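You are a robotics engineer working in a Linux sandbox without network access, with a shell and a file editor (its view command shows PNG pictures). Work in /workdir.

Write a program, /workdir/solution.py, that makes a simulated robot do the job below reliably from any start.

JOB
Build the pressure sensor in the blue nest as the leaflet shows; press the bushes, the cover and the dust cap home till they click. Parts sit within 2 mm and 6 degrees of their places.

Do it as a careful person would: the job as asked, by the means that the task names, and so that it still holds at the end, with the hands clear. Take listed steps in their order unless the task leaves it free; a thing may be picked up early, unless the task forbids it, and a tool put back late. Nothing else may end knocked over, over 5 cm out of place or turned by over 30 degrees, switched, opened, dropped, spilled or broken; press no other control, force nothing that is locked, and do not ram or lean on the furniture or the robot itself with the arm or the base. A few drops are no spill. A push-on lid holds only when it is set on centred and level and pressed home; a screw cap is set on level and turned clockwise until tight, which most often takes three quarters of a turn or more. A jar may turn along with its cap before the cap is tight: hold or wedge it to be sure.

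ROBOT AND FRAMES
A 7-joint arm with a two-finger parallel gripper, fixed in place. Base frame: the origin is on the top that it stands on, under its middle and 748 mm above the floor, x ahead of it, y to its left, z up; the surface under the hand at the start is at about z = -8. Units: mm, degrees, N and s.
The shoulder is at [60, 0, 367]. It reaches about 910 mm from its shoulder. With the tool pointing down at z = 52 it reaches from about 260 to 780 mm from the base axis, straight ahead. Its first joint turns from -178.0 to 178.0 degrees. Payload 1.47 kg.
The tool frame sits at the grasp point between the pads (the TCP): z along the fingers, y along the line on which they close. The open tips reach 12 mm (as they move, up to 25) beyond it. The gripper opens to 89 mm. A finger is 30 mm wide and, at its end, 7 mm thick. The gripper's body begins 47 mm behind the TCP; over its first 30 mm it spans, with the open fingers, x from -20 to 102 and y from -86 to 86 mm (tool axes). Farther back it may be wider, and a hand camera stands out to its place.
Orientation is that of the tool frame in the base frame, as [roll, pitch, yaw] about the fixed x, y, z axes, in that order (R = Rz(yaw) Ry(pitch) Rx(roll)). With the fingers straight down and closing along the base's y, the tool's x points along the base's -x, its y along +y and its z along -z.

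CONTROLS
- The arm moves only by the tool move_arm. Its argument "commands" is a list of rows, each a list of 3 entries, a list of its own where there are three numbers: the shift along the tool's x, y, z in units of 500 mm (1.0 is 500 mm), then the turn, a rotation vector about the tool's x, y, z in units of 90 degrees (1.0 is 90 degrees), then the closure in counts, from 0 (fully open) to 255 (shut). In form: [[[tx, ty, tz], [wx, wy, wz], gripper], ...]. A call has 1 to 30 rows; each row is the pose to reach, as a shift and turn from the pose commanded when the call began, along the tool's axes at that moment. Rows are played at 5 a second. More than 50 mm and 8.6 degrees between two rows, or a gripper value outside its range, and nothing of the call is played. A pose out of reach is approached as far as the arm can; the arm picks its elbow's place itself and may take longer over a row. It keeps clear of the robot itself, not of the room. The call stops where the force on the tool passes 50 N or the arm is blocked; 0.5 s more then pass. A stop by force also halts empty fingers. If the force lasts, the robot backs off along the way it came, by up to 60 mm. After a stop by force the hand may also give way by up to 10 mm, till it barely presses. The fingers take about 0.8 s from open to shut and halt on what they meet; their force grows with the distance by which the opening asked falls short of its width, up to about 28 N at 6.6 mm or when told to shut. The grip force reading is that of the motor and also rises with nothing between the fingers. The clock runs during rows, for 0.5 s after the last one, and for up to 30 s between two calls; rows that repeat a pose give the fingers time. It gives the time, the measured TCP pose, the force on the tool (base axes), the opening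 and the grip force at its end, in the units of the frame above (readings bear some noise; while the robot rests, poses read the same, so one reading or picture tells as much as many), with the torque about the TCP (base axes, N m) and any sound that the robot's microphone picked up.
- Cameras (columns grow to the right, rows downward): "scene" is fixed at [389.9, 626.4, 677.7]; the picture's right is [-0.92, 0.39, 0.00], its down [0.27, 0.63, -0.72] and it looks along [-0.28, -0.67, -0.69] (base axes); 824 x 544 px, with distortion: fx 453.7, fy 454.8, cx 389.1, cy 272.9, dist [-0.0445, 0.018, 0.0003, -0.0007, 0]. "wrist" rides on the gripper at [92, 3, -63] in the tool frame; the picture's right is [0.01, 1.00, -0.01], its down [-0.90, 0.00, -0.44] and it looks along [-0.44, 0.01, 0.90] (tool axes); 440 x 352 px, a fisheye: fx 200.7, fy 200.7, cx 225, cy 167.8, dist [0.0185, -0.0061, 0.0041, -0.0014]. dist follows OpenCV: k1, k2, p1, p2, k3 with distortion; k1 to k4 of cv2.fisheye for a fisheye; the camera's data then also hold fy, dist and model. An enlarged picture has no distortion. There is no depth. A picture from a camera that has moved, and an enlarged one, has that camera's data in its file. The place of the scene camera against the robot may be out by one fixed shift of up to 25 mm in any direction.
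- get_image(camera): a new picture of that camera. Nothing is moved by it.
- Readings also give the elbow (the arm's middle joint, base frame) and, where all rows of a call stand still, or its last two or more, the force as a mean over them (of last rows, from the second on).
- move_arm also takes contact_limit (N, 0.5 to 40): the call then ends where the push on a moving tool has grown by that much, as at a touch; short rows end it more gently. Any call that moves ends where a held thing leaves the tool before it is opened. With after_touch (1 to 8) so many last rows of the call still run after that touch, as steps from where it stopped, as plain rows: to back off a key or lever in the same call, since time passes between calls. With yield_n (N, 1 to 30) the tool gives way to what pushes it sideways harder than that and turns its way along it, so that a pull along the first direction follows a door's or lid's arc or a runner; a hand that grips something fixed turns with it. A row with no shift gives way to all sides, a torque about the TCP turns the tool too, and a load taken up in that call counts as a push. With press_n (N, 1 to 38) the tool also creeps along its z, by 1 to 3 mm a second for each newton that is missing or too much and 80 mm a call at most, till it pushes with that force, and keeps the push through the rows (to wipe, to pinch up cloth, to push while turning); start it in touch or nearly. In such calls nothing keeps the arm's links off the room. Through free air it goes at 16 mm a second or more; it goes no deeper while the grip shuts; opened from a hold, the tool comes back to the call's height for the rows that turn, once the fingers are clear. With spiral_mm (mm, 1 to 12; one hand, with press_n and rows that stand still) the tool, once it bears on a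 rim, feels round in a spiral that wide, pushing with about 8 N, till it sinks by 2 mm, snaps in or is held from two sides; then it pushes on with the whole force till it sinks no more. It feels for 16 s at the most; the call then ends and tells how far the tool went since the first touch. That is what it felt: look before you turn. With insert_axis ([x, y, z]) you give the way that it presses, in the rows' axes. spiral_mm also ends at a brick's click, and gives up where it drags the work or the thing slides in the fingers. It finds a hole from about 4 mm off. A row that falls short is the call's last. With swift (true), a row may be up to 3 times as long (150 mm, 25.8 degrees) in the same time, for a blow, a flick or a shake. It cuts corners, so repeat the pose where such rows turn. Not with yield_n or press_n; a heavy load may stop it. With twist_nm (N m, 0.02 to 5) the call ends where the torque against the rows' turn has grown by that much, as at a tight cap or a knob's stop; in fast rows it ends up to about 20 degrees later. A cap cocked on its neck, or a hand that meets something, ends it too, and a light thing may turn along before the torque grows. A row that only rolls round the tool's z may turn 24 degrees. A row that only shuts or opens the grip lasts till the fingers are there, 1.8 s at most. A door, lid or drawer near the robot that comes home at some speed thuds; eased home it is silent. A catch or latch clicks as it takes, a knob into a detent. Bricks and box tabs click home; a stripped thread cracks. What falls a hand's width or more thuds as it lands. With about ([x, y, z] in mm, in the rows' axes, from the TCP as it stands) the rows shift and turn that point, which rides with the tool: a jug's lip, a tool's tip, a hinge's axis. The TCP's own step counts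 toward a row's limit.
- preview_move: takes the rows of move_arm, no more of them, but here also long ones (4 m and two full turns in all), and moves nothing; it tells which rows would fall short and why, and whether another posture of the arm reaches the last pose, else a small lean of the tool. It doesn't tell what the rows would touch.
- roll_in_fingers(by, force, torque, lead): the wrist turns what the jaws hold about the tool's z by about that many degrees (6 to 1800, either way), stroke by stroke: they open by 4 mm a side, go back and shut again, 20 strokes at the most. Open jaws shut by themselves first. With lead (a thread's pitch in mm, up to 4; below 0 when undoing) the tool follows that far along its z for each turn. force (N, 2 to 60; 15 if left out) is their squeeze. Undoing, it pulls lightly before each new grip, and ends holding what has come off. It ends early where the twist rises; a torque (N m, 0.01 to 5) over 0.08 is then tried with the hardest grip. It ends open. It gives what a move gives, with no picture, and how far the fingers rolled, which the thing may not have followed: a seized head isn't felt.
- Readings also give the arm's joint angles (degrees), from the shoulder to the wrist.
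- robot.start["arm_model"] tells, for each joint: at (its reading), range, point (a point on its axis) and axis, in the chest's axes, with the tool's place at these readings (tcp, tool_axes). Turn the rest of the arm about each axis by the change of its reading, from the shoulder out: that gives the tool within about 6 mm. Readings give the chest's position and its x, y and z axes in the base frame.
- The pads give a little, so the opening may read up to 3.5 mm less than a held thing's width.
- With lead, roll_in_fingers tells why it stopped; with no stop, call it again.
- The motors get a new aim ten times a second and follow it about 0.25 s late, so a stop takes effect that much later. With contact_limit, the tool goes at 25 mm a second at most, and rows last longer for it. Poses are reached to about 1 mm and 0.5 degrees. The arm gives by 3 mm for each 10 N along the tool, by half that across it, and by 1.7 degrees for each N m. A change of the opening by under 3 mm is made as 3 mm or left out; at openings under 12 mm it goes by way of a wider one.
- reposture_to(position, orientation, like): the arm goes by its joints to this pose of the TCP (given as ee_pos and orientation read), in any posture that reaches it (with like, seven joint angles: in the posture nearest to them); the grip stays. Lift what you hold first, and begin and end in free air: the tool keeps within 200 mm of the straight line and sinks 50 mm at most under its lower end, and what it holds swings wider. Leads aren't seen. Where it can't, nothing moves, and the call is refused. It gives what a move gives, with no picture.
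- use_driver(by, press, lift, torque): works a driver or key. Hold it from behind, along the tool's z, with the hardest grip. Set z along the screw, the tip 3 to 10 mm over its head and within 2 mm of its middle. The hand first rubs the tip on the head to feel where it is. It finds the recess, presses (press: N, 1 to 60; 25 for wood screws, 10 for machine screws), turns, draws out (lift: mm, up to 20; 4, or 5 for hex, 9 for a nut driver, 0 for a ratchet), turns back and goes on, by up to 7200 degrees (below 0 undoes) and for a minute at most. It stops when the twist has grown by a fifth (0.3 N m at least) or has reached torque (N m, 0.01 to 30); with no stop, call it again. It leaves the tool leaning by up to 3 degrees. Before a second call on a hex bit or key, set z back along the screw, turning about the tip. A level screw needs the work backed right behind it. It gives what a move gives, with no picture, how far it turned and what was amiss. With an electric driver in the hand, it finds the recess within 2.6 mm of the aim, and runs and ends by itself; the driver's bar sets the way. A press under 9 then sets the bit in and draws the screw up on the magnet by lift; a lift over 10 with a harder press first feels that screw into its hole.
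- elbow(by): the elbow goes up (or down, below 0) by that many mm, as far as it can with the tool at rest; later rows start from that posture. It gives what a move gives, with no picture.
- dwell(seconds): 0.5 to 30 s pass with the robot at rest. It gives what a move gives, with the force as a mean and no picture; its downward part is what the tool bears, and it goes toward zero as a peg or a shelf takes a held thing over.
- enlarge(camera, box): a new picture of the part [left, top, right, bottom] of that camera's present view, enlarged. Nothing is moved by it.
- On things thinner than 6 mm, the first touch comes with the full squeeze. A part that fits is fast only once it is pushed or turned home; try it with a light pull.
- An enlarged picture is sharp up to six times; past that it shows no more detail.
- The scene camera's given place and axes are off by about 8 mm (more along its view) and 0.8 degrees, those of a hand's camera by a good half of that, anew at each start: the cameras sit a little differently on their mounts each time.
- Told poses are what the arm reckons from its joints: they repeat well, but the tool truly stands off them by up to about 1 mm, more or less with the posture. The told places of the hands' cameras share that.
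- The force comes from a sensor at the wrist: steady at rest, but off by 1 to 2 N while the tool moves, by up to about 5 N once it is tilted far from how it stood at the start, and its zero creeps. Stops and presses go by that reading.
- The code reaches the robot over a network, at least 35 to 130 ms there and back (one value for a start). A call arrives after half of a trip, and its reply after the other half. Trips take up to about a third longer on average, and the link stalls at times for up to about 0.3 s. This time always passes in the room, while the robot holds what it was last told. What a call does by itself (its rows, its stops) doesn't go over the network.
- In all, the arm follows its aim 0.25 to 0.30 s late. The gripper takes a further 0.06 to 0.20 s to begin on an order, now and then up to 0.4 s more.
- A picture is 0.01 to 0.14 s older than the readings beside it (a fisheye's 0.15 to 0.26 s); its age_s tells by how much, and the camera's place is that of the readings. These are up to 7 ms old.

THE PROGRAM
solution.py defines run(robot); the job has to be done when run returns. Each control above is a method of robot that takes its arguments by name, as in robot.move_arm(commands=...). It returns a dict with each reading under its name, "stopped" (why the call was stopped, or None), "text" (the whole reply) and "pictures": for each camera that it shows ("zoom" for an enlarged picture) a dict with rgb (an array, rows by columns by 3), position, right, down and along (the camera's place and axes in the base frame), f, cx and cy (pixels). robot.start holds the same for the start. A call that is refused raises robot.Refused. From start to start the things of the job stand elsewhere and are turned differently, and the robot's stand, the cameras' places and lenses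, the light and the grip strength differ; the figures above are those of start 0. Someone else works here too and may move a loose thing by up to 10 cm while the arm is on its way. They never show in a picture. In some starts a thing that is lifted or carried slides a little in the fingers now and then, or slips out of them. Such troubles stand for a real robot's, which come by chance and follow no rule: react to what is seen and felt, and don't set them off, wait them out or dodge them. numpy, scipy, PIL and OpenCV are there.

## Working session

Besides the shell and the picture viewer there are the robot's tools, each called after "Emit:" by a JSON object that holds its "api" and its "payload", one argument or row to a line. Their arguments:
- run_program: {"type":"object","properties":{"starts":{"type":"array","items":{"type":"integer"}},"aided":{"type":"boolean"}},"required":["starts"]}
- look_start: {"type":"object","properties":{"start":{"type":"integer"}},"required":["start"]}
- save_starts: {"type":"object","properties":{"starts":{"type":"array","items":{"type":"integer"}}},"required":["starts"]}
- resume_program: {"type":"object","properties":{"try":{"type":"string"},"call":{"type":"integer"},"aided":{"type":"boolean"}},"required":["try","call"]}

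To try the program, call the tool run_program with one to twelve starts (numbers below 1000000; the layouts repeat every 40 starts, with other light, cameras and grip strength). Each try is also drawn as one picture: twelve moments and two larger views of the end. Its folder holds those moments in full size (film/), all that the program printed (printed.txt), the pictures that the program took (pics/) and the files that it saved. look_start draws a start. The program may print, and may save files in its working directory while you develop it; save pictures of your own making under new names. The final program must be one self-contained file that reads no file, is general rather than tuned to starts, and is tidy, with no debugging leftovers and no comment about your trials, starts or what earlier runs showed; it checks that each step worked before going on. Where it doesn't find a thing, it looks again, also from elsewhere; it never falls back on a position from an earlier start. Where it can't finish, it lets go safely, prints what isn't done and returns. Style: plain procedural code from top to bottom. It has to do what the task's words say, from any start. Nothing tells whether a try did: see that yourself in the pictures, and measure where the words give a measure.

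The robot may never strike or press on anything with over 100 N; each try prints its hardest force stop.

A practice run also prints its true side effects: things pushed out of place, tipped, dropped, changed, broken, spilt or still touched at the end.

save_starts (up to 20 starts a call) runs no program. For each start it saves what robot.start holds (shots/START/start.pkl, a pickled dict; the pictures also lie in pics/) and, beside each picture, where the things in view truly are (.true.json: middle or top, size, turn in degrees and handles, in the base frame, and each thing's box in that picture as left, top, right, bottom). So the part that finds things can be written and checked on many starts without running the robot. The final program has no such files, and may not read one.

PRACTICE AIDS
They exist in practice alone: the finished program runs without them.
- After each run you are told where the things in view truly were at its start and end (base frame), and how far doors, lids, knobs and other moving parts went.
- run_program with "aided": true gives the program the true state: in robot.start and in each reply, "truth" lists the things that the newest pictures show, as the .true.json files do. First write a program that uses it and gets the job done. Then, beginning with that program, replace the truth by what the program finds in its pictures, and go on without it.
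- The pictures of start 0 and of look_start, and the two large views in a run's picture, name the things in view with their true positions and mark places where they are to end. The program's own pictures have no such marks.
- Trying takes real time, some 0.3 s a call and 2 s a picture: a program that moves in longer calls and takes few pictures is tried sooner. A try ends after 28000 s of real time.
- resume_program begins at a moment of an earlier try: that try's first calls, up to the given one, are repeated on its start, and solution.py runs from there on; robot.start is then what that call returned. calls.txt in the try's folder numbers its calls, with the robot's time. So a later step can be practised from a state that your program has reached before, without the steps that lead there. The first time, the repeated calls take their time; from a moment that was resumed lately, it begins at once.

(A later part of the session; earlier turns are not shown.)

```bash
cd /workdir && cat src/p3*.py src/p4*.py
```

```text
# ---------------------------------------------------------------- pictures

def camera_of(picture):
    """The camera's pose as the robot tells it."""
    axes = np.column_stack([picture["right"], picture["down"], picture["along"]])
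    return frame(picture["position"], Rotation.from_matrix(axes).as_rotvec(degrees=True))


def eye_of(picture):
    """The camera's pose with the measured error of its mount taken out."""
    return picture["told"] @ S["mount"]


def through_lens(lens, points):
    """Pixels of points in the camera's frame."""
    if lens.get("model") != "fisheye":
        return points[..., :2] / np.maximum(points[..., 2:], 1) * lens["f"] + (lens["cx"], lens["cy"])
    off = np.maximum(norm(points[..., :2], axis=-1, keepdims=True), 1e-9)
    angle = np.arctan2(off, points[..., 2:])
    bent = np.minimum(angle, 1.4) ** 2
    angle = angle * (1 + sum(k * bent ** (i + 1) for i, k in enumerate(lens["dist"])))
    return points[..., :2] / off * angle * (lens["f"], lens["fy"]) + (lens["cx"], lens["cy"])


def pixels_of(picture, points):
    return through_lens(picture, moved(inv(eye_of(picture)), points))


def sampled(image, pixels):
    return cv2.remap(image, pixels.astype(np.float32), None, cv2.INTER_LINEAR, borderMode=cv2.BORDER_REPLICATE)


def snap(point=None, radius=0.0):
    """A picture from the hand's camera: its whole view, or enlarged on a ball round a point."""
    if point is None:
        reply = S["robot"].get_image(camera="wrist")
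    else:
        seen = moved(inv(S["tool"] @ S["camera"] @ S["mount"]), point)
        size = np.array(S["lens"]["rgb"].shape[1::-1])
        half = int(np.clip(S["lens"]["f"] * np.arctan(radius / norm(seen)), 20, size[1] / 2))
        u, v = np.clip(through_lens(S["lens"], seen), half, size - half).astype(int).tolist()
        reply = S["robot"].enlarge(camera="wrist", box=[u - half, v - half, u + half, v + half])
    picture = dict(reply["pictures"]["wrist" if point is None else "zoom"])
    tool = frame(picture["position"] - (S["tool"] @ S["camera"])[:3, 3]) @ S["tool"]
    picture.update(told=camera_of(picture), hand=(hand_shape(S["width"]), tool))
    picture["smooth"] = cv2.GaussianBlur((picture["rgb"].astype(np.float32) / 255) ** 1.4, (0, 0), 0.8)
    picture["tint"] = (picture["smooth"] + 0.004) / (picture["smooth"].sum(2, keepdims=True) + 0.012) ** 0.75
    return picture


def stand_over(point, distance, turned=0.0, tilted=0.0):
    """Brings the camera that far from the point, where it sees it past the open fingers."""
    sight = moved(frame(turn=(0, -14, 0)), UP) * distance + (S["camera"] @ S["mount"])[:3, 3]
    points = moving_points()
    options = itertools.product((0, 30, -30, 60, -60, 90, -90, 130, -130), (0, 10, -10, 20, -20, 30, 40, 50))
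    for turn, tilt in sorted(options, key=lambda option: abs(option[0]) + 2 * abs(option[1])):
        pose = tool_frame(point, bearing(point - SHOULDER) + turned + turn, tilted + tilt) @ frame(-sight)
        eye = (pose @ S["camera"])[:3, 3]
        tall = [(S["shapes"][name], S["at"][name]) for name in ("robot", "leaflet") if name in S["at"]]
        if room_at(pose, points) > 16 and not hidden(np.array([point]), eye, tall)[0] and travel(pose):
            play([pose])
            return True
    return False


def top_view(picture, middle, half, step):
    """The picture as laid flat on the level of the middle: its colours, their places, and which are in view."""
    ticks = np.arange(-half, half, step)
    places = np.stack(np.meshgrid(ticks, ticks, 0.0), -1)[:, :, 0] + middle
    pixels = pixels_of(picture, places)
    inside = ((pixels > 0) & (pixels < np.array(picture["rgb"].shape[1::-1]) - 1)).all(-1)
    return sampled(picture["rgb"], pixels).astype(np.float32), places, inside


def outline(picture, form, pose, others=(), step=4.0):
    """Points on the edges of a shape that the picture can show: in its frame, as pixels, and their normals."""
    points, normals = [], []
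    for number, corners in enumerate(form["solids"] + form["loops"]):
        pixels = pixels_of(picture, moved(pose, corners))
        order = np.arange(len(corners))
        if number < len(form["solids"]):
            order = cv2.convexHull(pixels.astype(np.float32), returnPoints=False).ravel()
        after = np.roll(order, -1)
        edges = pixels[after] - pixels[order]
        lengths = norm(edges, axis=1)
        ends = np.r_[0, np.cumsum(lengths)]
        along = np.arange(step / 2, min(ends[-1], 5000), step)
        i = np.searchsorted(ends, along) - 1
        share = ((along - ends[i]) / lengths[i])[:, None]
        points.append(corners[order[i]] * (1 - share) + corners[after[i]] * share)
        normals.append(edges[i, ::-1] * (1, -1) / lengths[i, None])
    points, normals = np.vstack(points), np.vstack(normals)
    places = moved(pose, points)
    pixels = pixels_of(picture, places)
    seen = ((pixels > 4) & (pixels < np.array(picture["rgb"].shape[1::-1]) - 5)).all(1)
    seen &= ~hidden(places, eye_of(picture)[:3, 3], [(form, pose)] + list(others))
    return points[seen], pixels[seen], normals[seen]


def nearest_edges(image, pixels, normals, reach):
    """How far along each normal the likeliest edge lies, and whether there is one."""
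    ticks = np.arange(-reach - 1, reach + 1.01, 0.5)
    lines = pixels[:, None] + normals[:, None] * ticks[:, None]
    across = normals[:, None, ::-1] * (1, -1)
    profile = sum(sampled(image, lines + across * side) for side in (-1.5, 0, 1.5)) / 3
    slope = 0.36 * norm(profile[:, 2:] - profile[:, :-2], axis=2) / (profile.mean((1, 2))[:, None] + 0.005) ** 0.64
    before, here, after, ticks = slope[:, :-2], slope[:, 1:-1], slope[:, 2:], ticks[2:-2]
    merit = ((here >= after) & (here > before)) * np.sqrt(here) * np.exp(-1.4 * (ticks / reach) ** 2)
    best = (np.arange(len(pixels)), merit.argmax(1))
    bend = np.minimum(before[best] - 2 * here[best] + after[best], -1e-9)
    return ticks[best[1]] + 0.25 * (before[best] - after[best]) / bend, (merit[best] > 0) & (here[best] > 0.012)


def adjust(views, spread, reaches):
    """Finds the small unknowns, of that spread, which lay shapes on the edges in pictures.

    A view is a picture, a shape, a function from the unknowns to its pose, and what may hide it.
    """
    spread = np.array(spread, float)
    unknowns = np.zeros(len(spread))
    for reach in reaches:
        slopes, misses = [np.zeros((0, len(spread)))], [np.zeros(0)]
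        for picture, form, place, others in views:
            points, pixels, normals = outline(picture, form, place(unknowns), others)
            if len(points) > 5:
                miss, found = nearest_edges(picture[form["layer"] if reach > 3 else "smooth"], pixels, normals, reach)
                nudged = [pixels_of(picture, moved(place(unknowns + 0.001 * nudge), points)) - pixels
                          for nudge in np.diag(spread)]
                slopes.append(1000 * (np.array(nudged) * normals).sum(2).T[found])
                misses.append(miss[found])
        slopes, misses = np.vstack(slopes), np.concatenate(misses)
        change = np.zeros(len(spread))
        for _ in range(12):
            weighted = slopes.T * 0.5 / (1 + ((slopes @ change - misses) / (0.25 * reach)) ** 2)
            change = np.linalg.solve(weighted @ slopes + np.eye(len(spread)), weighted @ misses - unknowns / spread)
        unknowns = unknowns + change * spread
    return unknowns


def edge_field(image, blur):
    """For each pixel the doubled direction across the edge there, of length up to 1 for a clear one."""
    dx, dy = (cv2.Sobel(image ** 0.36, cv2.CV_32F, i, 1 - i, scale=0.125) for i in (1, 0))
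    xx, yy, xy = (cv2.GaussianBlur(product.sum(2), (0, 0), blur) for product in (dx * dx, dy * dy, dx * dy))
    floor = 2 * np.median(xx + yy) + 0.008 ** 2
    return np.dstack([xx - yy, 2 * xy]) / (xx + yy + floor)[..., None]


def doubled(normals):
    return np.column_stack([normals[:, 0] ** 2 - normals[:, 1] ** 2, 2 * normals[:, 0] * normals[:, 1]])


def borne_out(picture, form, pose, others, layer):
    """For each point on the edges of a shape, whether the picture has such an edge there."""
    _, pixels, normals = outline(picture, form, pose, [picture["hand"]] + list(others))
    if len(pixels) < 12:
        return np.zeros(1000, bool)
    if layer + " field" not in picture:
        picture[layer + " field"] = edge_field(picture[layer], 0.8)
    miss, found = nearest_edges(picture[layer], pixels, normals, 3)
    aligned = (sampled(picture[layer + " field"], pixels[None])[0] * doubled(normals)).sum(1) > 0.5
    return found & aligned & (abs(miss) < 1.5)


def likeness(picture, form, pose, others=()):
    """The share of a shape's edges that the picture bears out."""
    return float(borne_out(picture, form, pose, others, "smooth").mean())


def evidence(picture, form, pose, others=()):
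    """How much speaks for a pose: the edges borne out, less a part of all that should show."""
    return sum((borne_out(picture, form, pose, others, layer) - 0.3).sum() for layer in {"smooth", form["layer"]})


def refine(picture, form, pose, spread, others=(), reaches=(6, 4, 3, 2)):
    """The pose nearby that fits the picture; spread is for its shifts and turns along the base's axes."""
    def place(unknowns):
        return frame(pose[:3, 3] + unknowns[:3], unknowns[3:]) @ frame(-pose[:3, 3]) @ pose
    return place(adjust([(picture, form, place, [picture["hand"]] + list(others))], spread, reaches))


def best_fit(picture, form, pose, spread, others):
    """Refines a pose from several sides, since a fit can catch on the wrong one of two edges that run alongside."""
    fits = [refine(picture, form, pose, spread, others, (10, 8, 6, 4, 3, 2))]
    fits += [refine(picture, form, frame(shift) @ fits[0], spread, others, (4, 3, 2))
             for shift in circle(0, 0, 1.3, 0)[::4]]
    return max(fits, key=lambda fit: evidence(picture, form, fit, others))


def match(picture, form, guesses, reach, spread, others=(), keep=5):
    """Slides each guessed pose by up to reach mm on its level; gives the likeness and pose of the best fit."""
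    eye = eye_of(picture)
    pixel = moved(inv(eye) @ guesses[0], form["middle"])[2] / picture["f"]
    shrink = min(1.0, pixel / min(form["size"] / 64, 1.0))
    span = int(reach / pixel * shrink) + 1
    small = cv2.resize(picture[form["layer"]], None, fx=shrink, fy=shrink, interpolation=cv2.INTER_AREA)
    field = np.pad(edge_field(small, 0.8), ((span, span + 1), (span, span + 1), (0, 0)))
    windows = np.lib.stride_tricks.sliding_window_view(field, (2 * span + 1, 2 * span + 1), (0, 1))
    ranked = []
    for guess in guesses:
        _, pixels, normals = outline(picture, form, guess, [picture["hand"]] + list(others), 2.5 / shrink)
        if len(pixels) > 12:
            u, v = ((pixels + 0.5) * shrink).astype(int).T
            score = np.tensordot(doubled(normals).astype(np.float32), windows[v, u], 2) / len(pixels) ** 0.5
            shift = (np.array(np.unravel_index(score.argmax(), score.shape))[::-1] - span) / shrink
            middle = moved(guess, form["middle"])
            ray = eye[:3, :3] @ np.r_[pixels_of(picture, middle) + shift - (picture["cx"], picture["cy"]), picture["f"]]
            there = eye[:3, 3] + ray * (middle[2] - eye[2, 3]) / ray[2]
            ranked.append((score.max(), frame(there - middle) @ guess))
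    ranked.sort(key=lambda entry: -entry[0])
    fits = [refine(picture, form, pose, spread, others, (2 + 2 / shrink, 2 + 1 / shrink, 3, 2))
            for _, pose in ranked[:keep]] or guesses[:1]
    pose = max(fits, key=lambda fit: evidence(picture, form, fit, others))
    return likeness(picture, form, pose, others), pose


# ---------------------------------------------------------------- the bench

def blueness(colours):
    return (colours[..., 2] - colours[..., 0]) / (colours[..., 2] + colours[..., 0] + 20.0)


def nest_in(picture, middle, half):
    """Where a nest of nominal size would stand to look as it does in the picture, or None."""
    step = half / 200
    colours, places, inside = top_view(picture, middle, half, step)
    blue = blueness(colours)
    mask = (blue > np.median(blue[inside & (colours.min(2) > 90)]) + 0.17) & inside
    eye = eye_of(picture)[:3, 3]
    best = (0.45, None)
    for contour in cv2.findContours(mask.astype(np.uint8), cv2.RETR_EXTERNAL, cv2.CHAIN_APPROX_NONE)[0]:
        (u, v), sides, angle = cv2.minAreaRect(contour)
        ratios = np.sort(sides) * step / (128, 160)
        if (abs(ratios - 1.03) < 0.22).all():
            centre = eye + (places[int(v), int(u)] - eye) / ratios.mean()
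            for yaw in np.array([0, 180]) + angle + 90 * (sides[0] < sides[1]):
                view = picture if half < 200 else snap(centre, 120)
                pose = refine(view, S["shapes"]["nest"], frame(centre, (0, 0, yaw)), (9, 9, 20, 0.5, 0.5, 4),
                              reaches=(16, 12, 8, 6, 4, 3, 2))
                best = max(best, (likeness(view, S["shapes"]["nest"], pose), pose), key=lambda entry: entry[0])
    return best[1]


def find_nest():
    """Looks down on the bench from one side after another till the nest shows."""
    for radius, side in itertools.product((330, 480), (10, 55, -40, 95, -85)):
        pose = tool_frame(polar(radius, side, 340), side)
        if travel(pose):
            play([pose])
            picture = snap()
            nest = nest_in(picture, polar(radius + 50, side, 8), 450)
            if nest is not None:
                eye = eye_of(picture)[:3, 3]
                nest[:3, 3] = eye + (nest[:3, 3] - eye) * (eye[2] - 8) / (eye[2] - nest[2, 3])
                S["at"]["nest"] = frame(nest[:3, 3], (0, 0, bearing(nest[:3, 0])))
                return True
    return False


def find_leaflet():
    """Finds the leaflet's easel behind the nest by its three dark blue pictures, to keep clear of it."""
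    nest = S["at"]["nest"]
    S["at"]["leaflet"] = nest @ frame((0, 330, -12))
    poses = np.array([nest @ frame((x, y, -12), (0, 0, yaw))
                      for x in range(-240, 241, 8) for y in range(250, 491, 8) for yaw in range(-21, 22, 3)])
    face = frame((0, -97, 0), (63.7, 0, 0))
    plates = np.array([(-147, 231, 0), (49, 52, 0), (150, 52, 0)])[:, None]
    for x, tilt in ((0, 60), (-120, 50), (120, 50)):
        point = moved(nest, (x, 270, 130))
        if stand_over(point, 400, wrapped(bearing(nest[:3, 1]) - bearing(point - SHOULDER)), tilt):
            picture = snap()
            blue = blueness(picture["rgb"].astype(np.float32))
            blue = cv2.GaussianBlur(np.clip(blue - np.median(blue), 0.1, 0.3), (0, 0), 1.5)
            contrast = 0
            for sign, size in ((1, (33, 20, 0)), (-1, (50, 40, 0))):
                probes = moved(face, plates + circle(0, 0, 1, 0)[::2] * size).reshape(-1, 3)
                pixels = pixels_of(picture, probes @ poses[:, :3, :3].swapaxes(1, 2) + poses[:, None, :3, 3])
                contrast += sign * sampled(blue, pixels).reshape(-1, 3, 16).mean(2)
            score = contrast.mean(1) + contrast.min(1)
            if score.max() > 0.09:
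                S["at"]["leaflet"] = poses[score.argmax()]
                return True
    return False


def fit_mount(pictures):
    """Finds the camera's mount, the nest's pose and the parts' scale from views of the nest."""
    nest, form, marks = S["at"]["nest"], S["shapes"]["nest"], rectangle(-60, 60, -60, 60, 0)
    sights = [(picture, nest_in(picture, nest[:3, 3], 160)) for picture in pictures]
    sights = [(picture, seen) for picture, seen in sights if seen is not None]
    if len(sights) < 4:
        return False

    def nest_pose(x):
        return nest @ frame(x[6:9], (0, 0, x[9]))

    def misses(x):
        return np.ravel([moved(p["told"] @ frame(x[:3], x[3:6]), moved(inv(p["told"]) @ seen, marks) * (1 + x[10]))
                         - moved(nest_pose(x), marks * (1 + x[10])) for p, seen in sights])

    def as_told(told, change):
        x = rough + change
        return told @ inv(frame(x[:3], x[3:6])) @ inv(told) @ nest_pose(x) @ np.diag([1 + x[10]] * 3 + [1])

    rough = least_squares(misses, np.zeros(11), loss="soft_l1").x
    views = [(p, form, functools.partial(as_told, p["told"]), [p["hand"]]) for p, _ in sights]
    fine = rough + adjust(views, [3] * 3 + [1] * 3 + [3] * 3 + [1, 0.02], (6, 4, 3, 2, 2))
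    S.update(mount=frame(fine[:3], fine[3:6]), scale=1 + fine[10], shapes=draw_shapes(1 + fine[10]))
    S["at"]["nest"] = nest_pose(fine)
    print("CAL", (fine - rough).round(2), fine.round(3), [round(likeness(p, S["shapes"]["nest"], S["at"]["nest"]), 2) for p, _ in sights])  # DEV
    return all(likeness(p, S["shapes"]["nest"], S["at"]["nest"]) > 0.4 for p, _ in sights)


def calibrate():
    """Looks at the nest from several sides, then ties the heights seen to the fingertips by a touch on it."""
    middle = S["at"]["nest"][:3, 3]
    S.update(mount=np.eye(4), shapes=draw_shapes(1.0))
    views = ((230, 0, 35), (340, 0, 0), (230, -90, 0), (230, 90, 0), (190, 0, 0))
    if not fit_mount([snap(middle, 125) for view in views if stand_over(middle, *view)]):
        return False
    middle = S["at"]["nest"][:3, 3]
    S["table"] = middle[2] - 12 * S["scale"]
    touch = tool_frame(middle + UP * fingertip(0), bearing(middle - SHOULDER))
    open_to(0)
    if not travel(raised(touch, 25)) or not glide(raised(touch, 5)) or glide(raised(touch, -6), 1, contact_limit=2.5):
        return False
    play([S["aim"]] * 6, press_n=4)
    error = S["tool"][2, 3] - touch[2, 3]
    print("TOUCH", round(error, 2))  # DEV
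    glide(raised(touch, 40))
    S["mount"] = inv(S["camera"]) @ frame(-UP * error) @ S["camera"] @ S["mount"]
    S["at"]["nest"] = raised(S["at"]["nest"], error)
    S["table"] += error
    return True


def begin(robot):
    S.clear()
    S.update(robot=robot, arm=robot.start["arm_model"], lens=robot.start["pictures"]["wrist"], mount=np.eye(4),
             shapes=draw_shapes(1.0), at={"robot": np.eye(4)}, table=0.0, held=None, closure=None, done=[], tried=[])
    note(robot.start)
    S["aim"] = S["tool"].copy()
    S["camera"] = inv(S["tool"]) @ camera_of(S["lens"])
    open_to(WIDE)
```

```bash
cd /workdir && cat src/p5*.py
```

```text
# ---------------------------------------------------------------- finding the parts

def shape_of(name):
    return S["shapes"][kind_of(name)]


def middle_of(name):
    return moved(S["at"][name], shape_of(name)["middle"])


def level_at(point):
    """The height of the bench, the tray or the nest under a point."""
    for name, half, top in (("tray", (125, 70), 8), ("nest", (80, 64), 0)):
        if name in S["at"] and (abs(moved(inv(S["at"][name]), point)[:2]) < np.multiply(half, S["scale"])).all():
            return S["at"][name][2, 3] + top * S["scale"]
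    return S["table"]


def surface_behind(point, eye):
    """Where the line of sight through a point meets the bench or what stands on it."""
    heights = S["table"] + np.arange(90, -0.1, -0.5)
    points = eye + np.outer((heights - eye[2]) / (point[2] - eye[2]), point - eye)
    behind = hidden(points, eye, surroundings("robot", "leaflet"))
    return points[behind.argmax() if behind.any() else -1]


def resting(kind, attitude, point, level):
    """The pose of a part in that attitude which rests on the level with its middle over the point."""
    form, turn = S["shapes"][kind], frame(turn=turn_of(attitude))
    x, y, _ = point - moved(turn, form["middle"])
    return frame((x, y, level - moved(turn, form["corners"])[:, 2].min())) @ turn


def grown(mask, size):
    return cv2.dilate(mask.astype(np.uint8), np.ones((size, size), np.uint8)) > 0


def blots_in(picture, middle, half):
    """Coloured and dark patches that may be parts, each as a place and the kinds that it may be."""
    colours, places, inside = top_view(picture, np.r_[middle[:2], S["table"] + 12], half, 2.0)
    eye = eye_of(picture)[:3, 3]

    def behind(things):
        mask = hidden(places[::2, ::2].reshape(-1, 3), eye, things).reshape(inside[::2, ::2].shape)
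        mask = cv2.resize(mask.astype(np.uint8), inside.shape[::-1], interpolation=cv2.INTER_NEAREST)
        return grown(mask, 9)

    inside &= ~behind([picture["hand"]] + [(shape_of(name), S["at"][name]) for name in ("robot", "leaflet")])
    if inside.sum() < 500:
        return []
    nest = behind([(shape_of("nest"), raised(S["at"]["nest"], 8))])
    colours = cv2.GaussianBlur(colours / np.median(colours[inside & ~nest], 0), (0, 0), 0.7)
    hue, saturation, value = cv2.split(cv2.cvtColor(colours, cv2.COLOR_RGB2HSV))
    blots = []
    for centre, least, join in ((128, 0.25, 4), (218, 0.33, 6), (28, 0.33, 2)):
        mask = inside & (saturation > least) & (abs(wrapped(hue - centre)) < 48) & ~(nest & (centre == 218))
        count, labels = cv2.connectedComponents(grown(mask, join).astype(np.uint8))
        for blot in (mask & (labels == label) for label in range(1, count)):
            if 18 < blot.sum() < 1200:
                tint = centre + np.median(wrapped(hue[blot] - centre))
                kinds = [kind for kind in HUES if abs(tint - HUES[kind]) < (20 if centre < 90 else 45)]
                points = places[blot]
                ends = np.array_split(points[points[:, points.std(0).argmax()].argsort()], 2)
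                pair = centre < 90 and np.ptp(points, axis=0).max() > 36
                blots += [(part.mean(0), kinds) for part in (ends if pair else [points])]
    plain = inside & ~nest & ~grown(saturation > 0.33, 3)
    light = np.log(np.minimum(value, 1.15) + 0.03)
    dark = cv2.morphologyEx(light * plain, cv2.MORPH_BLACKHAT, np.ones((51, 51), np.uint8))
    rough = cv2.morphologyEx(light, cv2.MORPH_GRADIENT, np.ones((3, 3), np.uint8))
    dark, rough = (cv2.GaussianBlur(np.minimum(layer, 0.5) * plain, (0, 0), 13) for layer in (dark, rough))
    peaks = (dark == cv2.dilate(dark, np.ones((25, 25), np.uint8))) & (dark > 0.14) & (rough > 0.075)
    return blots + [(place, ["housing", "cover"]) for place in places[peaks]]


def recognise(picture, kind, place, reach):
    """The likeness and pose of a part of this kind that shows near the place: upright, tumbled or propped up."""
    form, eye, others = S["shapes"][kind], eye_of(picture)[:3, 3], [(shape_of(n), S["at"][n]) for n in S["done"]]
    level = surface_behind(place, eye)[2]
    if kind in STANDS and "tray" not in S["at"]:
        level = S["table"] + STANDS[kind][2] * S["scale"]
    point = eye + (place - eye) * (level + form["middle"][2] - eye[2]) / (place[2] - eye[2])

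    def fit(angle):
        leans = [frame(turn=moved(spin(side), (angle, 0, 0))) for side in range(0, PERIODS[kind] * bool(angle) or 1, 90)]
        guesses = [resting(kind, spin(yaw) @ leaning, point, level)
                   for leaning in leans for yaw in range(0, 360 if angle % 180 else PERIODS[kind] or 1, 6)]
        return match(picture, form, guesses, reach, (3, 3, 5, 4, 4, 4) if angle else (3, 3, 5, 0.3, 0.3, 4), others)[1]

    fits = [fit(angle) for angle in (0,) + LEANS.get(kind, ())]
    if (S["done"] or S["tried"]) and max(likeness(picture, form, pose, others) for pose in fits) < 0.7:
        fits += [fit(angle) for angle in (15, 35, 60)]
    pose = max(fits, key=lambda pose: evidence(picture, form, pose, others) * (1.15 if lean(pose) < 3 else 1))
    print("   rec", picture["id"], kind, [(round(lean(f)), round(likeness(picture, form, f), 2), round(evidence(picture, form, f))) for f in fits])  # DEV
    return likeness(picture, form, pose, others) * coloured_as(picture, kind, pose, others), pose


def coloured_as(picture, kind, pose, others):
    """Whether the picture has a part's colour along its edges."""
    _, pixels, normals = outline(picture, S["shapes"][kind], pose, [picture["hand"]] + others)
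    if kind not in HUES or not len(pixels):
        return True
    colours = sampled(picture["smooth"], pixels + normals * np.array([-3, 3])[:, None, None])
    hue, saturation, _ = cv2.split(cv2.cvtColor(colours, cv2.COLOR_RGB2HSV))
    S["col"] = ((abs(wrapped(hue - HUES[kind])) < 45) & (saturation > 0.35)).any(0).mean()  # DEV
    return ((abs(wrapped(hue - HUES[kind])) < 45) & (saturation > 0.35)).any(0).mean() > 0.3


def examine(place, kinds, reach):
    """Takes a close picture of a place and notes the missing part of one of these kinds that is there, if any."""
    picture = snap(place, reach + 0.5 * max(shape_of(kind)["size"] for kind in kinds))
    share, pose, kind = max((recognise(picture, kind, place, reach) + (kind,) for kind in kinds), key=lambda fit: fit[0])
    names = [name for name in STEPS if kind_of(name) == kind]
    missing = [name for name in names if name not in S["at"]]
    if missing and share > 0.6 and all(norm((S["at"][name] - pose)[:2, 3]) > 12 for name in names if name in S["at"]):
        S["at"][missing[0]] = pose
        report(missing[0], [picture], share)  # DEV


def search(point):
    """Looks over the bench round a point and notes the parts that were not known there."""
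    point = polar(np.clip(radius_of(point), 260, 720), np.clip(bearing(point - SHOULDER), -100, 105), S["table"])
    if not stand_over(point, 400):
        return
    for place, kinds in blots_in(snap(point, 230), point, 320):
        names = [name for name in STEPS if kind_of(name) in kinds]
        known = [name for name in names if name in S["at"]]
        if known != names and all(norm((middle_of(n) - place)[:2]) > 0.5 * shape_of(n)["size"] + 4 for n in known):
            examine(place, kinds, 35 if "housing" in kinds else 20)


def search_anew(point):
    """Forgets the parts on the bench round a point, since they may have been moved, and looks for them again."""
    for name in STEPS:
        if name in S["at"] and norm(middle_of(name) - point) < 120 < norm(middle_of(name) - middle_of("nest")):
            del S["at"][name]
    search(point)


def find_tray():
    """Finds the kitting tray from the soft parts that it holds."""
    guesses = []
    for a, b in itertools.combinations([name for name in STANDS if name in S["at"]], 2):
        turn = spin(bearing(middle_of(b) - middle_of(a)) - bearing(np.subtract(STANDS[b], STANDS[a])))
        x, y, _ = middle_of(a) - moved(turn, STANDS[a]) * S["scale"]
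        guesses.append(frame((x, y, S["table"])) @ turn)
    for tilt in (0, 25):
        if guesses and "tray" not in S["at"] and stand_over(guesses[0][:3, 3], 280, 0, tilt):
            share, pose = match(snap(guesses[0][:3, 3], 150), shape_of("tray"), guesses, 5, (3, 3, 0.2, 0.1, 0.1, 3))
            print("TRAY", round(share, 2))  # DEV
            if share > 0.4:
                S["at"]["tray"] = pose


def search_bench(names):
    """Goes over the bench, patch by patch, till these parts are found."""
    patches = ((300, -110), (300, 110), (0, 110), (0, -110), (-280, 40), (-280, -150), (460, 0), (150, 0), (-150, 0),
               (-430, 100), (150, -240), (150, 220), (-150, 220), (460, 220), (460, -220))
    for x, y in patches:
        if any(name not in S["at"] for name in names):
            search(moved(S["at"]["nest"], (x, y, 0)))
    return all(name in S["at"] for name in names)


def neighbours(*names):
    """What may hide some of these parts."""
    return surroundings(*names, "robot", "leaflet", "tray")


def close_up(name, margin=4):
    return snap(middle_of(name), 0.6 * shape_of(name)["size"] + margin)


def levelled(pose):
    return frame(pose[:3, 3], (0, 0, bearing(pose[:3, 0])))


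def slid_to(picture, pose, height):
    """A pose moved along the line of sight to that height."""
    ray = pose[:3, 3] - eye_of(picture)[:3, 3]
    return frame(ray * (height - pose[2, 3]) / ray[2]) @ pose


def fit_upright(picture, form, pose, level, others):
    """Fits an upright part that rests on a known level; its size in the picture has a say in its height."""
    pose = best_fit(picture, form, slid_to(picture, levelled(pose), level), (1, 1, 1, 0.01, 0.01, 1), others)
    if abs(pose[2, 3] - level) > 3:
        return pose
    pose = slid_to(picture, pose, level + np.clip((pose[2, 3] - level) / 2, -0.35, 0.35))
    return refine(picture, form, pose, (1, 1, 0.001, 0.01, 0.01, 1), others, (4, 3, 2))


def in_nest(pose):
    return norm((pose[:3, 3] - middle_of("nest"))[:2]) < 60


def sight(name):
    """Fits a part's pose to a close picture of it.  True if it is there."""
    form, others, picture = shape_of(name), neighbours(name), close_up(name, 6 + 0.3 * STEPS[name][2] * in_nest(S["at"][name]))
    heights = np.arange(0, STEPS[name][2] + 2, 3) if in_nest(S["at"][name]) else [0]
    _, pose = match(picture, form, [raised(S["at"][name], height) for height in heights], 8, (2, 2, 3, 4, 4, 4), others)
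    pose = best_fit(picture, form, pose, (2, 2, 3, 4, 4, 4), others)
    share = likeness(picture, form, pose, others)
    if lean(pose) < 7 and not in_nest(pose):
        level = min(level_at(pose[:3, 3]), S["table"] + 15 * S["scale"], key=lambda z: abs(z - pose[2, 3]))
        upright = fit_upright(picture, form, pose, level, others)
        if likeness(picture, form, upright, others) > share - 0.12:
            pose = upright
    if not PERIODS[kind_of(name)]:
        pose = pose @ spin(-turn_of(inv(S["at"][name]) @ pose)[2])
    there = share > 0.5 and coloured_as(picture, kind_of(name), pose, others)
    if there:
        S["at"][name] = pose
    report(name, [picture], share)  # DEV
    return there


def locate(name):
    """Finds a part: where it was last seen, else round that spot, else on the nest or anywhere on the bench."""
    for _ in range(3):
        if name in S["at"]:
            point = middle_of(name)
            if any(stand_over(point, 170, *view) and sight(name) for view in ((0, -15), (50, 5))):
                return True
            del S["at"][name]
            search_anew(point)
            for place in [point] + list(moved(S["at"]["nest"], rectangle(-40, 40, -35, 35, 15))):
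                if name not in S["at"] and stand_over(place, 300):
                    examine(place, [kind_of(name)], 48)
        if not search_bench([name]):
            break
    return False
```

```bash
cd /workdir && cat src/p6*.py
```

```text
# ---------------------------------------------------------------- planning

def seats_of(name, heading=None):
    """The poses in which a part is home; a round one is turned as the heading says, or every way."""
    parent, place = STEPS[name][:2]
    seat = S["at"][parent] @ frame(np.multiply(place, S["scale"]))
    period = PERIODS[kind_of(name)]
    if not period and heading is not None:
        return [seat @ spin(heading - bearing(seat[:3, 0]))]
    return [seat @ spin(turn) for turn in range(0, 360, period or 15)]


def misfit(name):
    """A part's seat, and the part's pose in that seat as it is seen from here."""
    pose = S["at"][name]
    seat = min(seats_of(name, bearing(pose[:3, 0])), key=lambda seat: norm(turn_of(inv(seat) @ pose)))
    return seat, inv(see_seat(name, seat) if norm((seat - pose)[:2, 3]) < 8 else seat) @ pose


def awkwardness(tool, opening, things):
    """What it costs to bring the open hand down to this pose, or infinity where it cannot be done."""
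    points = moved(raised(tool, 2), hand_points(opening))
    if points[:, 2].min() < S["table"] + 0.3:
        return np.inf
    room = clearance(points, things, 6)
    if room < 0.8 or clearance(points, [(shape_of("leaflet"), S["at"]["leaflet"])]) < 15:
        return np.inf
    beside = clearance(np.vstack([points, points + 9 * UP]), [(shape_of("robot"), S["at"]["robot"])], 15)
    if beside < 6 or posture(tool) is None or posture(backed(tool, LIFT)) is None:
        return np.inf
    tried = sum(norm((tool - other)[:3, 3]) < 4 and norm(turn_of(inv(other) @ tool)) < 20 for other in S["tried"])
    twist = abs(wrapped(bearing(tool[:3, 1]) + 90 - bearing(tool[:3, 3] - SHOULDER)))
    return twist / 45 + 4 / room + (15 - beside) / 3 + 4 * tried


def slant(tool):
    """What it costs that the fingers do not point straight down."""
    return 20 * (1 + tool[2, 2])


def holds_on(name, tilts):
    """Ways to grip a part where it lies, the handiest first: cost, the part's pose in the tool, width, opening."""
    holds, things = [], surroundings()
    for rank, (spot, depth, width, headings) in enumerate(GRIPS[kind_of(name)]):
        spot, depth, width = (np.multiply(value, S["scale"]) for value in (spot, depth, width))
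        for heading, tilt, shallow in itertools.product(headings, tilts, (0, 0.5, 1)):
            axes = S["at"][name] @ tool_frame(spot, heading, tilt)
            if abs(axes[2, 1]) > 0.45 or axes[2, 2] > -0.4 or shallow and not tilt:
                continue
            # Tilted fingers best take the part near their lower corner, and less deep if that corner needs the room.
            for corner, gap in itertools.product((np.clip(30 * axes[2, 0], -12, 12), 0) if tilt else [0], (11, 6)):
                less, opening = shallow * (16 - abs(corner)) * abs(axes[2, 0]), max(width + gap, 12.5)
                tool = axes @ frame((corner, 0, depth - less - fingertip(width)))
                cost = awkwardness(tool, opening, things) + slant(tool) + 10 / gap + less + rank // 2 + rank / 10
                if cost < np.inf:
                    holds.append((cost, inv(tool) @ S["at"][name], width, opening))
                    break
    return sorted(holds, key=lambda hold: hold[0])


def best_seat(name, grasp, width):
    """The cost and pose of the seat that is handiest for a part held like this."""
    let_go = max(STEPS[name][3], 0) * S["scale"]
    things = surroundings(name, "ring")
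    return min(((awkwardness(raised(seat @ inv(grasp), let_go), max(width + 6, 12.5), things), seat)
                for seat in seats_of(name)), key=lambda option: option[0])


def free_spots(name, point):
    """Places on the bench with room for a part and the fingers, the nearest to the point first."""
    spots = [moved(S["at"]["nest"], (x, y, 0)) for x in range(-360, 481, 30) for y in range(-210, 211, 30)]
    spots = [np.r_[spot[:2], S["table"]] for spot in spots if 330 < radius_of(spot) < 580 and abs(bearing(spot)) < 80]
    reach = 0.5 * shape_of(name)["size"] + 35
    disc = np.vstack([circle(0, 0, radius, 1) for radius in np.arange(reach, 0, -9)])
    things = surroundings(name)
    spots = [spot for spot in spots if clearance(spot + disc, things, 6) > 5]
    return sorted(spots, key=lambda spot: norm(spot - point))[:12:2]


def attitudes(name, grasp, opening, angle):
    """The ways in which a part held like this can rest at that lean, with the hand clear of the bench."""
    hand, part = moved(inv(grasp), hand_points(opening)), shape_of(name)["corners"]
    leanings = [frame(turn=turn * grasp[1, :3]) for turn in {angle, -angle}]
    return [leaning for leaning in leanings if (hand @ leaning[2, :3]).min() > (part @ leaning[2, :3]).min() - 1.5]


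def place_for(name, grasp, opening, attitude, spots):
    """Where on these spots a part held like this can be set down, or None."""
    things = surroundings(name)
    for spot, turn in itertools.product(spots, (0, 30, -30, 60, -60, 90, -90, 135, -135, 180)):
        handy = spin(turn + bearing(spot - SHOULDER) - bearing(middle_of("nest") - SHOULDER)) @ S["at"]["nest"]
        place = resting(kind_of(name), handy @ attitude, spot, S["table"])
        if awkwardness(place @ inv(grasp), opening, things) < 4.6:
            return place
    return None


def plan_for(name):
    """A hold on the part, and where to set it down for a new grip; no such place if it can go straight home."""
    leaning = lean(S["at"][name])
    for tilts in ((0,), (10, -10, 20, -20)) if leaning < 30 else ():
        options = [(hold[0] + best_seat(name, *hold[1:3])[0], hold) for hold in holds_on(name, tilts)[:12]]
        cost, hold = min(options + [(np.inf, None)], key=lambda option: option[0])
        if cost < 20:
            return hold, None
    holds, spots = holds_on(name, range(-180, 180, 10)), free_spots(name, middle_of(name))
    for angle in [0] + [angle for angle in LEANS.get(kind_of(name), ()) if angle < leaning + 40]:
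        options = [(hold[0] + slant(attitude @ inv(hold[1])), hold, attitude)
                   for hold in holds for attitude in attitudes(name, hold[1], hold[3], angle)]
        for _, hold, attitude in sorted(options, key=lambda option: option[0])[:20]:
            place = place_for(name, hold[1], hold[3], attitude, spots)
            if place is not None:
                return hold, place
    return None, None


# ---------------------------------------------------------------- handling

def gripping():
    return S["width"] > 0.8 and S["reply"]["gripper_force"] > 0.8


def holding():
    """Whether the part is still between the fingers; if not, it is noted as lying under them."""
    if S["held"] and (abs(S["width"] - S["grip width"]) > 2 or "left the tool" in str(S["reply"]["stopped"])):
        play([S["aim"]] * 4)
    if S["held"] and not gripping():
        name, pose = S["held"], S["tool"] @ S["grasp"]
        below = surface_behind(pose[:3, 3], pose[:3, 3] + 500 * UP)
        print("LOST", name, S["width"], pose[:3, 3].round())  # DEV
        S["at"][name], S["held"] = resting(kind_of(name), pose, below, below[2]), None
        glide(raised(S["aim"], 30), 5)
        open_to(60)
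    return bool(S["held"])


def pick(name, hold):
    """Grips a part and lifts it.  True if the fingers got hold of it."""
    _, grasp, width, opening = hold
    S["tried"].append(S["at"][name] @ inv(grasp))
    open_to(opening)
    if not travel(backed(S["tried"][-1], LIFT)):
        return False
    play([S["aim"]])
    if not sight(name):
        return False
    tool = S["at"][name] @ inv(grasp)
    glide(backed(tool, LIFT))
    if glide(backed(tool, 5), 4, contact_limit=4):
        if not glide(tool, 1.2, contact_limit=3):
            glide(raised(S["aim"], 0.8))
    print("  at grip", S["reply"]["ft_force"], (S["tool"] - tool)[2, 3].round(2), "slant", round(180 - lean(tool)))  # DEV
    if (inv(S["tool"]) @ tool)[2, 3] < 3:
        # Squashed flat, a rubber ring would creep out of the fingers.
        open_to(0.58 * width if name in RUBBER else 0)
        play([S["aim"]])
        print("  grip", round(width, 1), S["width"], (inv(tool) @ S["tool"])[:3, 3].round(1))  # DEV
        if gripping() and (name in RUBBER or S["width"] > width - 3.8) and S["width"] < width + 3.5:
            S.update({"held": name, "grasp": inv(S["tool"]) @ S["at"].pop(name), "grip width": width})
            S["grasp"][1, 3] = grasp[1, 3]
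        else:
            open_to(opening)
    if not S["held"] or glide(raised(S["aim"], 11), 4):
        glide(raised(backed(tool, LIFT - 11), 11), 12)
    return bool(S["held"])


def let_go():
    """Opens the fingers a little and draws them up and away."""
    S["at"][S["held"]] = S["tool"] @ S["grasp"]
    S["held"] = None
    open_to(max(S["grip width"], S["width"], 6) + 6.5)
    glide(raised(S["aim"], 10), 4)
    glide(raised(S["aim"], LIFT - 10))


def squashed():
    return S["held"] in RUBBER and S["width"] < S["grip width"] - 2


def held_shape():
    """The shape of the held part; a rubber ring is as narrow as the fingers have made it."""
    if not squashed():
        return shape_of(S["held"])
    return joined([(shape_of(S["held"]), inv(S["grasp"]) @ np.diag([1, S["width"] / S["grip width"], 1, 1]) @ S["grasp"])])


def see_held():
    """Fits the held part's pose in the tool to a picture, also where it has slid or swung.  True if it fits."""
    form = held_shape()
    picture = snap(moved(S["tool"] @ S["grasp"], form["middle"]), 0.6 * form["size"] + 8)
    tool = picture["hand"][1]
    pinch = tool @ frame((0, 0, fingertip(S["width"]) - 4))

    def shifted(pose, by):
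        return pinch @ frame(by[:3], by[3:]) @ inv(pinch) @ pose

    def fitted(pose, spread, reaches):
        view = (picture, form, functools.partial(shifted, pose), [picture["hand"]])
        return shifted(pose, adjust([view], spread, reaches))

    before = tool @ S["grasp"]
    pose = fitted(before, (1, 0.5, 0.3, 0.5, 1, 1), (14, 10, 6, 4, 3, 2))
    guesses = [shifted(before, (0, 0, z, 0, turn, 0)) for z in range(-9, 13, 3) for turn in range(-25, 26, 5)]
    slide = inv(pinch) @ match(picture, form, guesses, 16, (2, 2, 2, 2, 2, 2))[1] @ inv(before) @ pinch
    slid = shifted(before, (slide[0, 3], 0, slide[2, 3], 0, turn_of(slide)[1], 0))
    slid = fitted(slid, (1, 0.5, 1, 0.5, 1.5, 1), (8, 6, 4, 3, 2))
    if evidence(picture, form, slid) > 1.1 * evidence(picture, form, pose):
        pose = slid
    share = likeness(picture, form, pose)
    change = inv(pinch) @ pose @ inv(before) @ pinch  # DEV
    print("  held", picture["id"], np.r_[change[:3, 3], turn_of(change)].round(2), round(share, 2))  # DEV
    mark(picture, S["held"], pose)  # DEV
    if share > 0.45:
        S["grasp"] = inv(tool) @ pose
    return share > 0.45


def see_seat(name, seat):
    """The seat as it is seen from here, next to the held part, by a fit of all that it belongs to."""
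    names = S["done"] if STEPS[name][0] in ("housing", "board") else STEPS[name][:1]
    pose = S["at"][names[0]]
    form = joined([(shape_of(other), inv(pose) @ S["at"][other]) for other in names])
    others = neighbours(*names) + [(shape_of(name), S["tool"] @ S["grasp"])] * bool(S["held"])
    picture = snap(moved(seat, (0, 0, STEPS[name][2])), 0.5 * shape_of(name)["size"] + 32)
    seen = fit_upright(picture, form, pose, pose[2, 3], others)
    share = likeness(picture, form, seen, others)
    print("  seat", picture["id"], (S["tool"][:3, :3].T @ (seen - pose)[:3, 3]).round(2), turn_of(seen @ inv(pose))[2].round(2), round(share, 2))  # DEV
    mark(picture, names[0], seen)  # DEV
    return seen @ inv(pose) @ seat if share > 0.3 else seat


def insert(name):
    """Sets the held part into its seat and lets go.  True if it went in."""
    entry, lowest, enough = np.multiply(STEPS[name][2:], S["scale"])
    if squashed():
        # It cannot enter, but it springs back round and drops on as the fingers open.
        lowest, enough = entry, entry + 2
    _, seat = best_seat(name, S["grasp"], S["grip width"])
    if not travel(raised(seat @ inv(S["grasp"]), entry + 28)) or not holding():
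        return False
    see_held()
    if lean(seat @ inv(S["grasp"]) @ inv(S["aim"])) > 12 or best_seat(name, S["grasp"], S["grip width"])[0] == np.inf:
        return False
    glide(raised(seat @ inv(S["grasp"]), entry + 28))
    glide(raised(seat @ inv(S["grasp"]), entry + 4), 5, contact_limit=4)
    for x, y in ((0, 0), (0, 0), (1, 0), (-1, 0), (0, 1), (0, -1)):
        if not holding():
            return False
        see_held()
        tool = see_seat(name, seat) @ inv(S["grasp"]) @ frame((x, y, 0))
        if norm(turn_of(inv(S["aim"]) @ tool)) > 12:
            break
        glide(raised(tool, entry + 2), contact_limit=4)
        glide(raised(tool, lowest), 1.2, contact_limit=3)
        off = inv(tool) @ S["tool"]  # DEV
        print("  down", (x, y), off[:3, 3].round(2), turn_of(off).round(1), S["reply"]["ft_force"])  # DEV
        if holding() and enough < S["tool"][2, 3] - tool[2, 3] < entry + 3 and name not in STANDS:
            play([S["aim"]] * 3, press_n=6, spiral_mm=2.5)
            off = inv(tool) @ S["tool"]  # DEV
            print("  spiral", off[:3, 3].round(2), turn_of(off).round(1), S["reply"]["ft_force"])  # DEV
        if not holding():
            return False
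        if S["tool"][2, 3] - tool[2, 3] < enough:
            let_go()
            S["at"][name] = seat
            return True
        glide(raised(S["aim"], max(entry + 4 + tool[2, 3] - S["aim"][2, 3], 4)), 3)
        S["aim"] = S["tool"].copy()
    glide(raised(S["aim"], 24))
    return False


def set_down(place):
    """Sets the held part down on the bench: at this place, or else wherever it can be done."""
    for _ in range(4):
        if not holding():
            return
        if place is not None:
            S["tried"].append(place @ inv(S["grasp"]))
            if travel(raised(S["tried"][-1], LIFT)) and holding():
                see_held()
                tool = place @ inv(S["grasp"])
                if glide(raised(tool, 30), contact_limit=4) and glide(raised(tool, 6), 4, contact_limit=4):
                    glide(raised(tool, -8), 1.2, contact_limit=3)
                if holding():
                    let_go()
                    search_anew(place[:3, 3])
        if holding():
            # The fingers may reach the bench a little before a part that has slid up between them.
            spots = free_spots(S["held"], S["tool"][:3, 3])
            place = place_for(S["held"], raised(S["grasp"], 5), S["grip width"] + 6, np.eye(4), spots)


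def push(floor, most, clicking):
    """Pushes down, harder and harder, till there is a click or the tool bears firmly at the floor height."""
    outward = moved(spin(bearing(S["aim"][:3, 3] - SHOULDER)), (1, 0, 0))
    start, force = S["aim"].copy(), 0.0
    origin = S["tool"]  # DEV
    for _ in range(26):
        more = min(most - force, 6.3)
        if more < 2.5 or (S["clicked"] if clicking else force > 14 and S["tool"][2, 3] < floor + 1):
            break
        start[2, 3] = S["aim"][2, 3] - GIVE_UP * more
        play([frame(-GIVE_OUT * (force + more) * outward) @ start] * 3)
        force = S["reply"]["ft_force"][2]
        print("  press", round(S["tool"][2, 3] - floor, 2), (inv(origin) @ S["tool"])[:2, 3].round(1), S["reply"]["ft_force"], S["clicked"], S["width"])  # DEV
        if "limit" in str(S["reply"]["stopped"]):
            break
    glide(raised(S["tool"], 2), 2)
    if S["reply"]["ft_force"][2] > 2:
        glide(raised(S["aim"], GIVE_UP * S["reply"]["ft_force"][2] + 1), 2)
    print("  ease", round(S["tool"][2, 3] - floor, 2), (inv(origin) @ S["tool"])[:2, 3].round(1), S["reply"]["ft_force"], S["width"])  # DEV


def press(name):
    """Presses a part that has entered its seat down with the fingertips."""
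    seat, pose = seats_of(name)[0], S["at"][name]
    top = moved(inv(seat) @ pose, shape_of(name)["corners"])[:, 2].max()
    tipping = bearing(pose[:3, 2] if lean(pose) > 5 else seat[:3, 3] - SHOULDER)
    for height, opening, headings, most in PUSHES[kind_of(name)]:
        height, opening = height * S["scale"], opening * S["scale"]
        if top < height - 3:
            continue
        tools = [seat @ tool_frame(UP * height, heading, tilt) @ frame((14 * np.sign(tilt), 0, -fingertip(opening)))
                 for heading in headings for tilt in (0, 12, -12, 20, -20)]
        if name == "seal" and opening:
            # A ring can tip between two fingers, but not toward one of them.
            tools = [tool for tool in tools if abs(wrapped(bearing(tool[:3, 1]) - tipping, 180)) < 16]
        tool = min(tools, key=lambda tool: awkwardness(tool, opening, surroundings(name)) + 20 * slant(tool))
        clear = max(top, STEPS[name][2] * S["scale"] * bool(opening)) - height + 3
        S["tried"].append(tool)
        open_to(opening)
        if not travel(raised(tool, clear + 17)):
            return
        if glide(raised(tool, clear), 4, contact_limit=4):
            if opening:
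                tool = see_seat(name, seat) @ inv(seat) @ tool
                glide(raised(tool, clear - 1))
            glide(raised(tool, -3), 1.2, contact_limit=3)
        push(tool[2, 3], most, kind_of(name) in CLICKING)
        open_to(opening and opening + 5)
        glide(raised(S["aim"], 12), 4)
        glide(raised(tool, clear + 20))
    S["at"][name] = seat


# ---------------------------------------------------------------- the job

def assemble(name):
    """Does one step of the leaflet, looking after each move at what came of it.  True once the part is home."""
    kind, pressed = kind_of(name), 0
    S.update(clicked=False, tried=[])
    for _ in range(20):
        if S["held"] or not locate(name):
            return False
        seat, off = misfit(name)
        aside, above, askew = norm(off[:2, 3]), off[2, 3], norm(turn_of(off))
        print(name, "misfit", np.round((aside, above, askew), 1), "t", S["reply"]["t"])  # DEV
        home = aside < 1.6 and abs(above) < 1.4 and askew < 4
        if home and (kind not in CLICKING or pressed > 1) or S["clicked"] and kind in CLICKING and max(aside, above) < 3:
            S["at"][name] = seat @ raised(levelled(off), -above)
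            return True
        if aside < 3 and above < STEPS[name][2] + 2 and askew < 25 and pressed < 2:
            press(name)
            pressed += 1
            continue
        hold, place = plan_for(name)
        point, pressed = middle_of(name), 0
        if hold is None or not pick(name, hold):
            search_anew(point)
            continue
        S["clicked"] = False
        if holding() and (place is not None or not insert(name)):
            set_down(place)
    return False


def build():
    """Does the job.  Gives what kept it from being finished, or None."""
    if not find_nest():
        return "the nest was not found"
    if not find_leaflet():
        return "the leaflet was not found"
    if not calibrate() and not calibrate():
        return "the nest could not be measured"
    search_bench(STEPS)
    find_tray()
    print("FOUND", [name for name in STEPS if name not in S["at"]], S["reply"]["t"])  # DEV
    for name in STEPS:
        if not assemble(name):
            return "the " + name + " could not be fitted, nor what follows it"
        S["done"].append(name)
    return None


def withdraw():
    """Lowers whatever is still held onto what is under it, lets go, and takes the hand up and clear."""
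    if S["held"]:
        glide(raised(S["aim"], S["table"] - S["aim"][2, 3]), 4, contact_limit=4)
        let_go()
    travel(aloft(S["aim"], 260)[0])
    open_to(WIDE)


def run(robot):
    begin(robot)
    try:
        trouble = build()
    except robot.Refused as refusal:
        trouble = "the robot refused a call (%s) before these parts were fitted: " % refusal + ", ".join(
            name for name in STEPS if name not in S["done"])
    withdraw()
    print("Not done: " + trouble + "." if trouble else "The sensor is built.")
```

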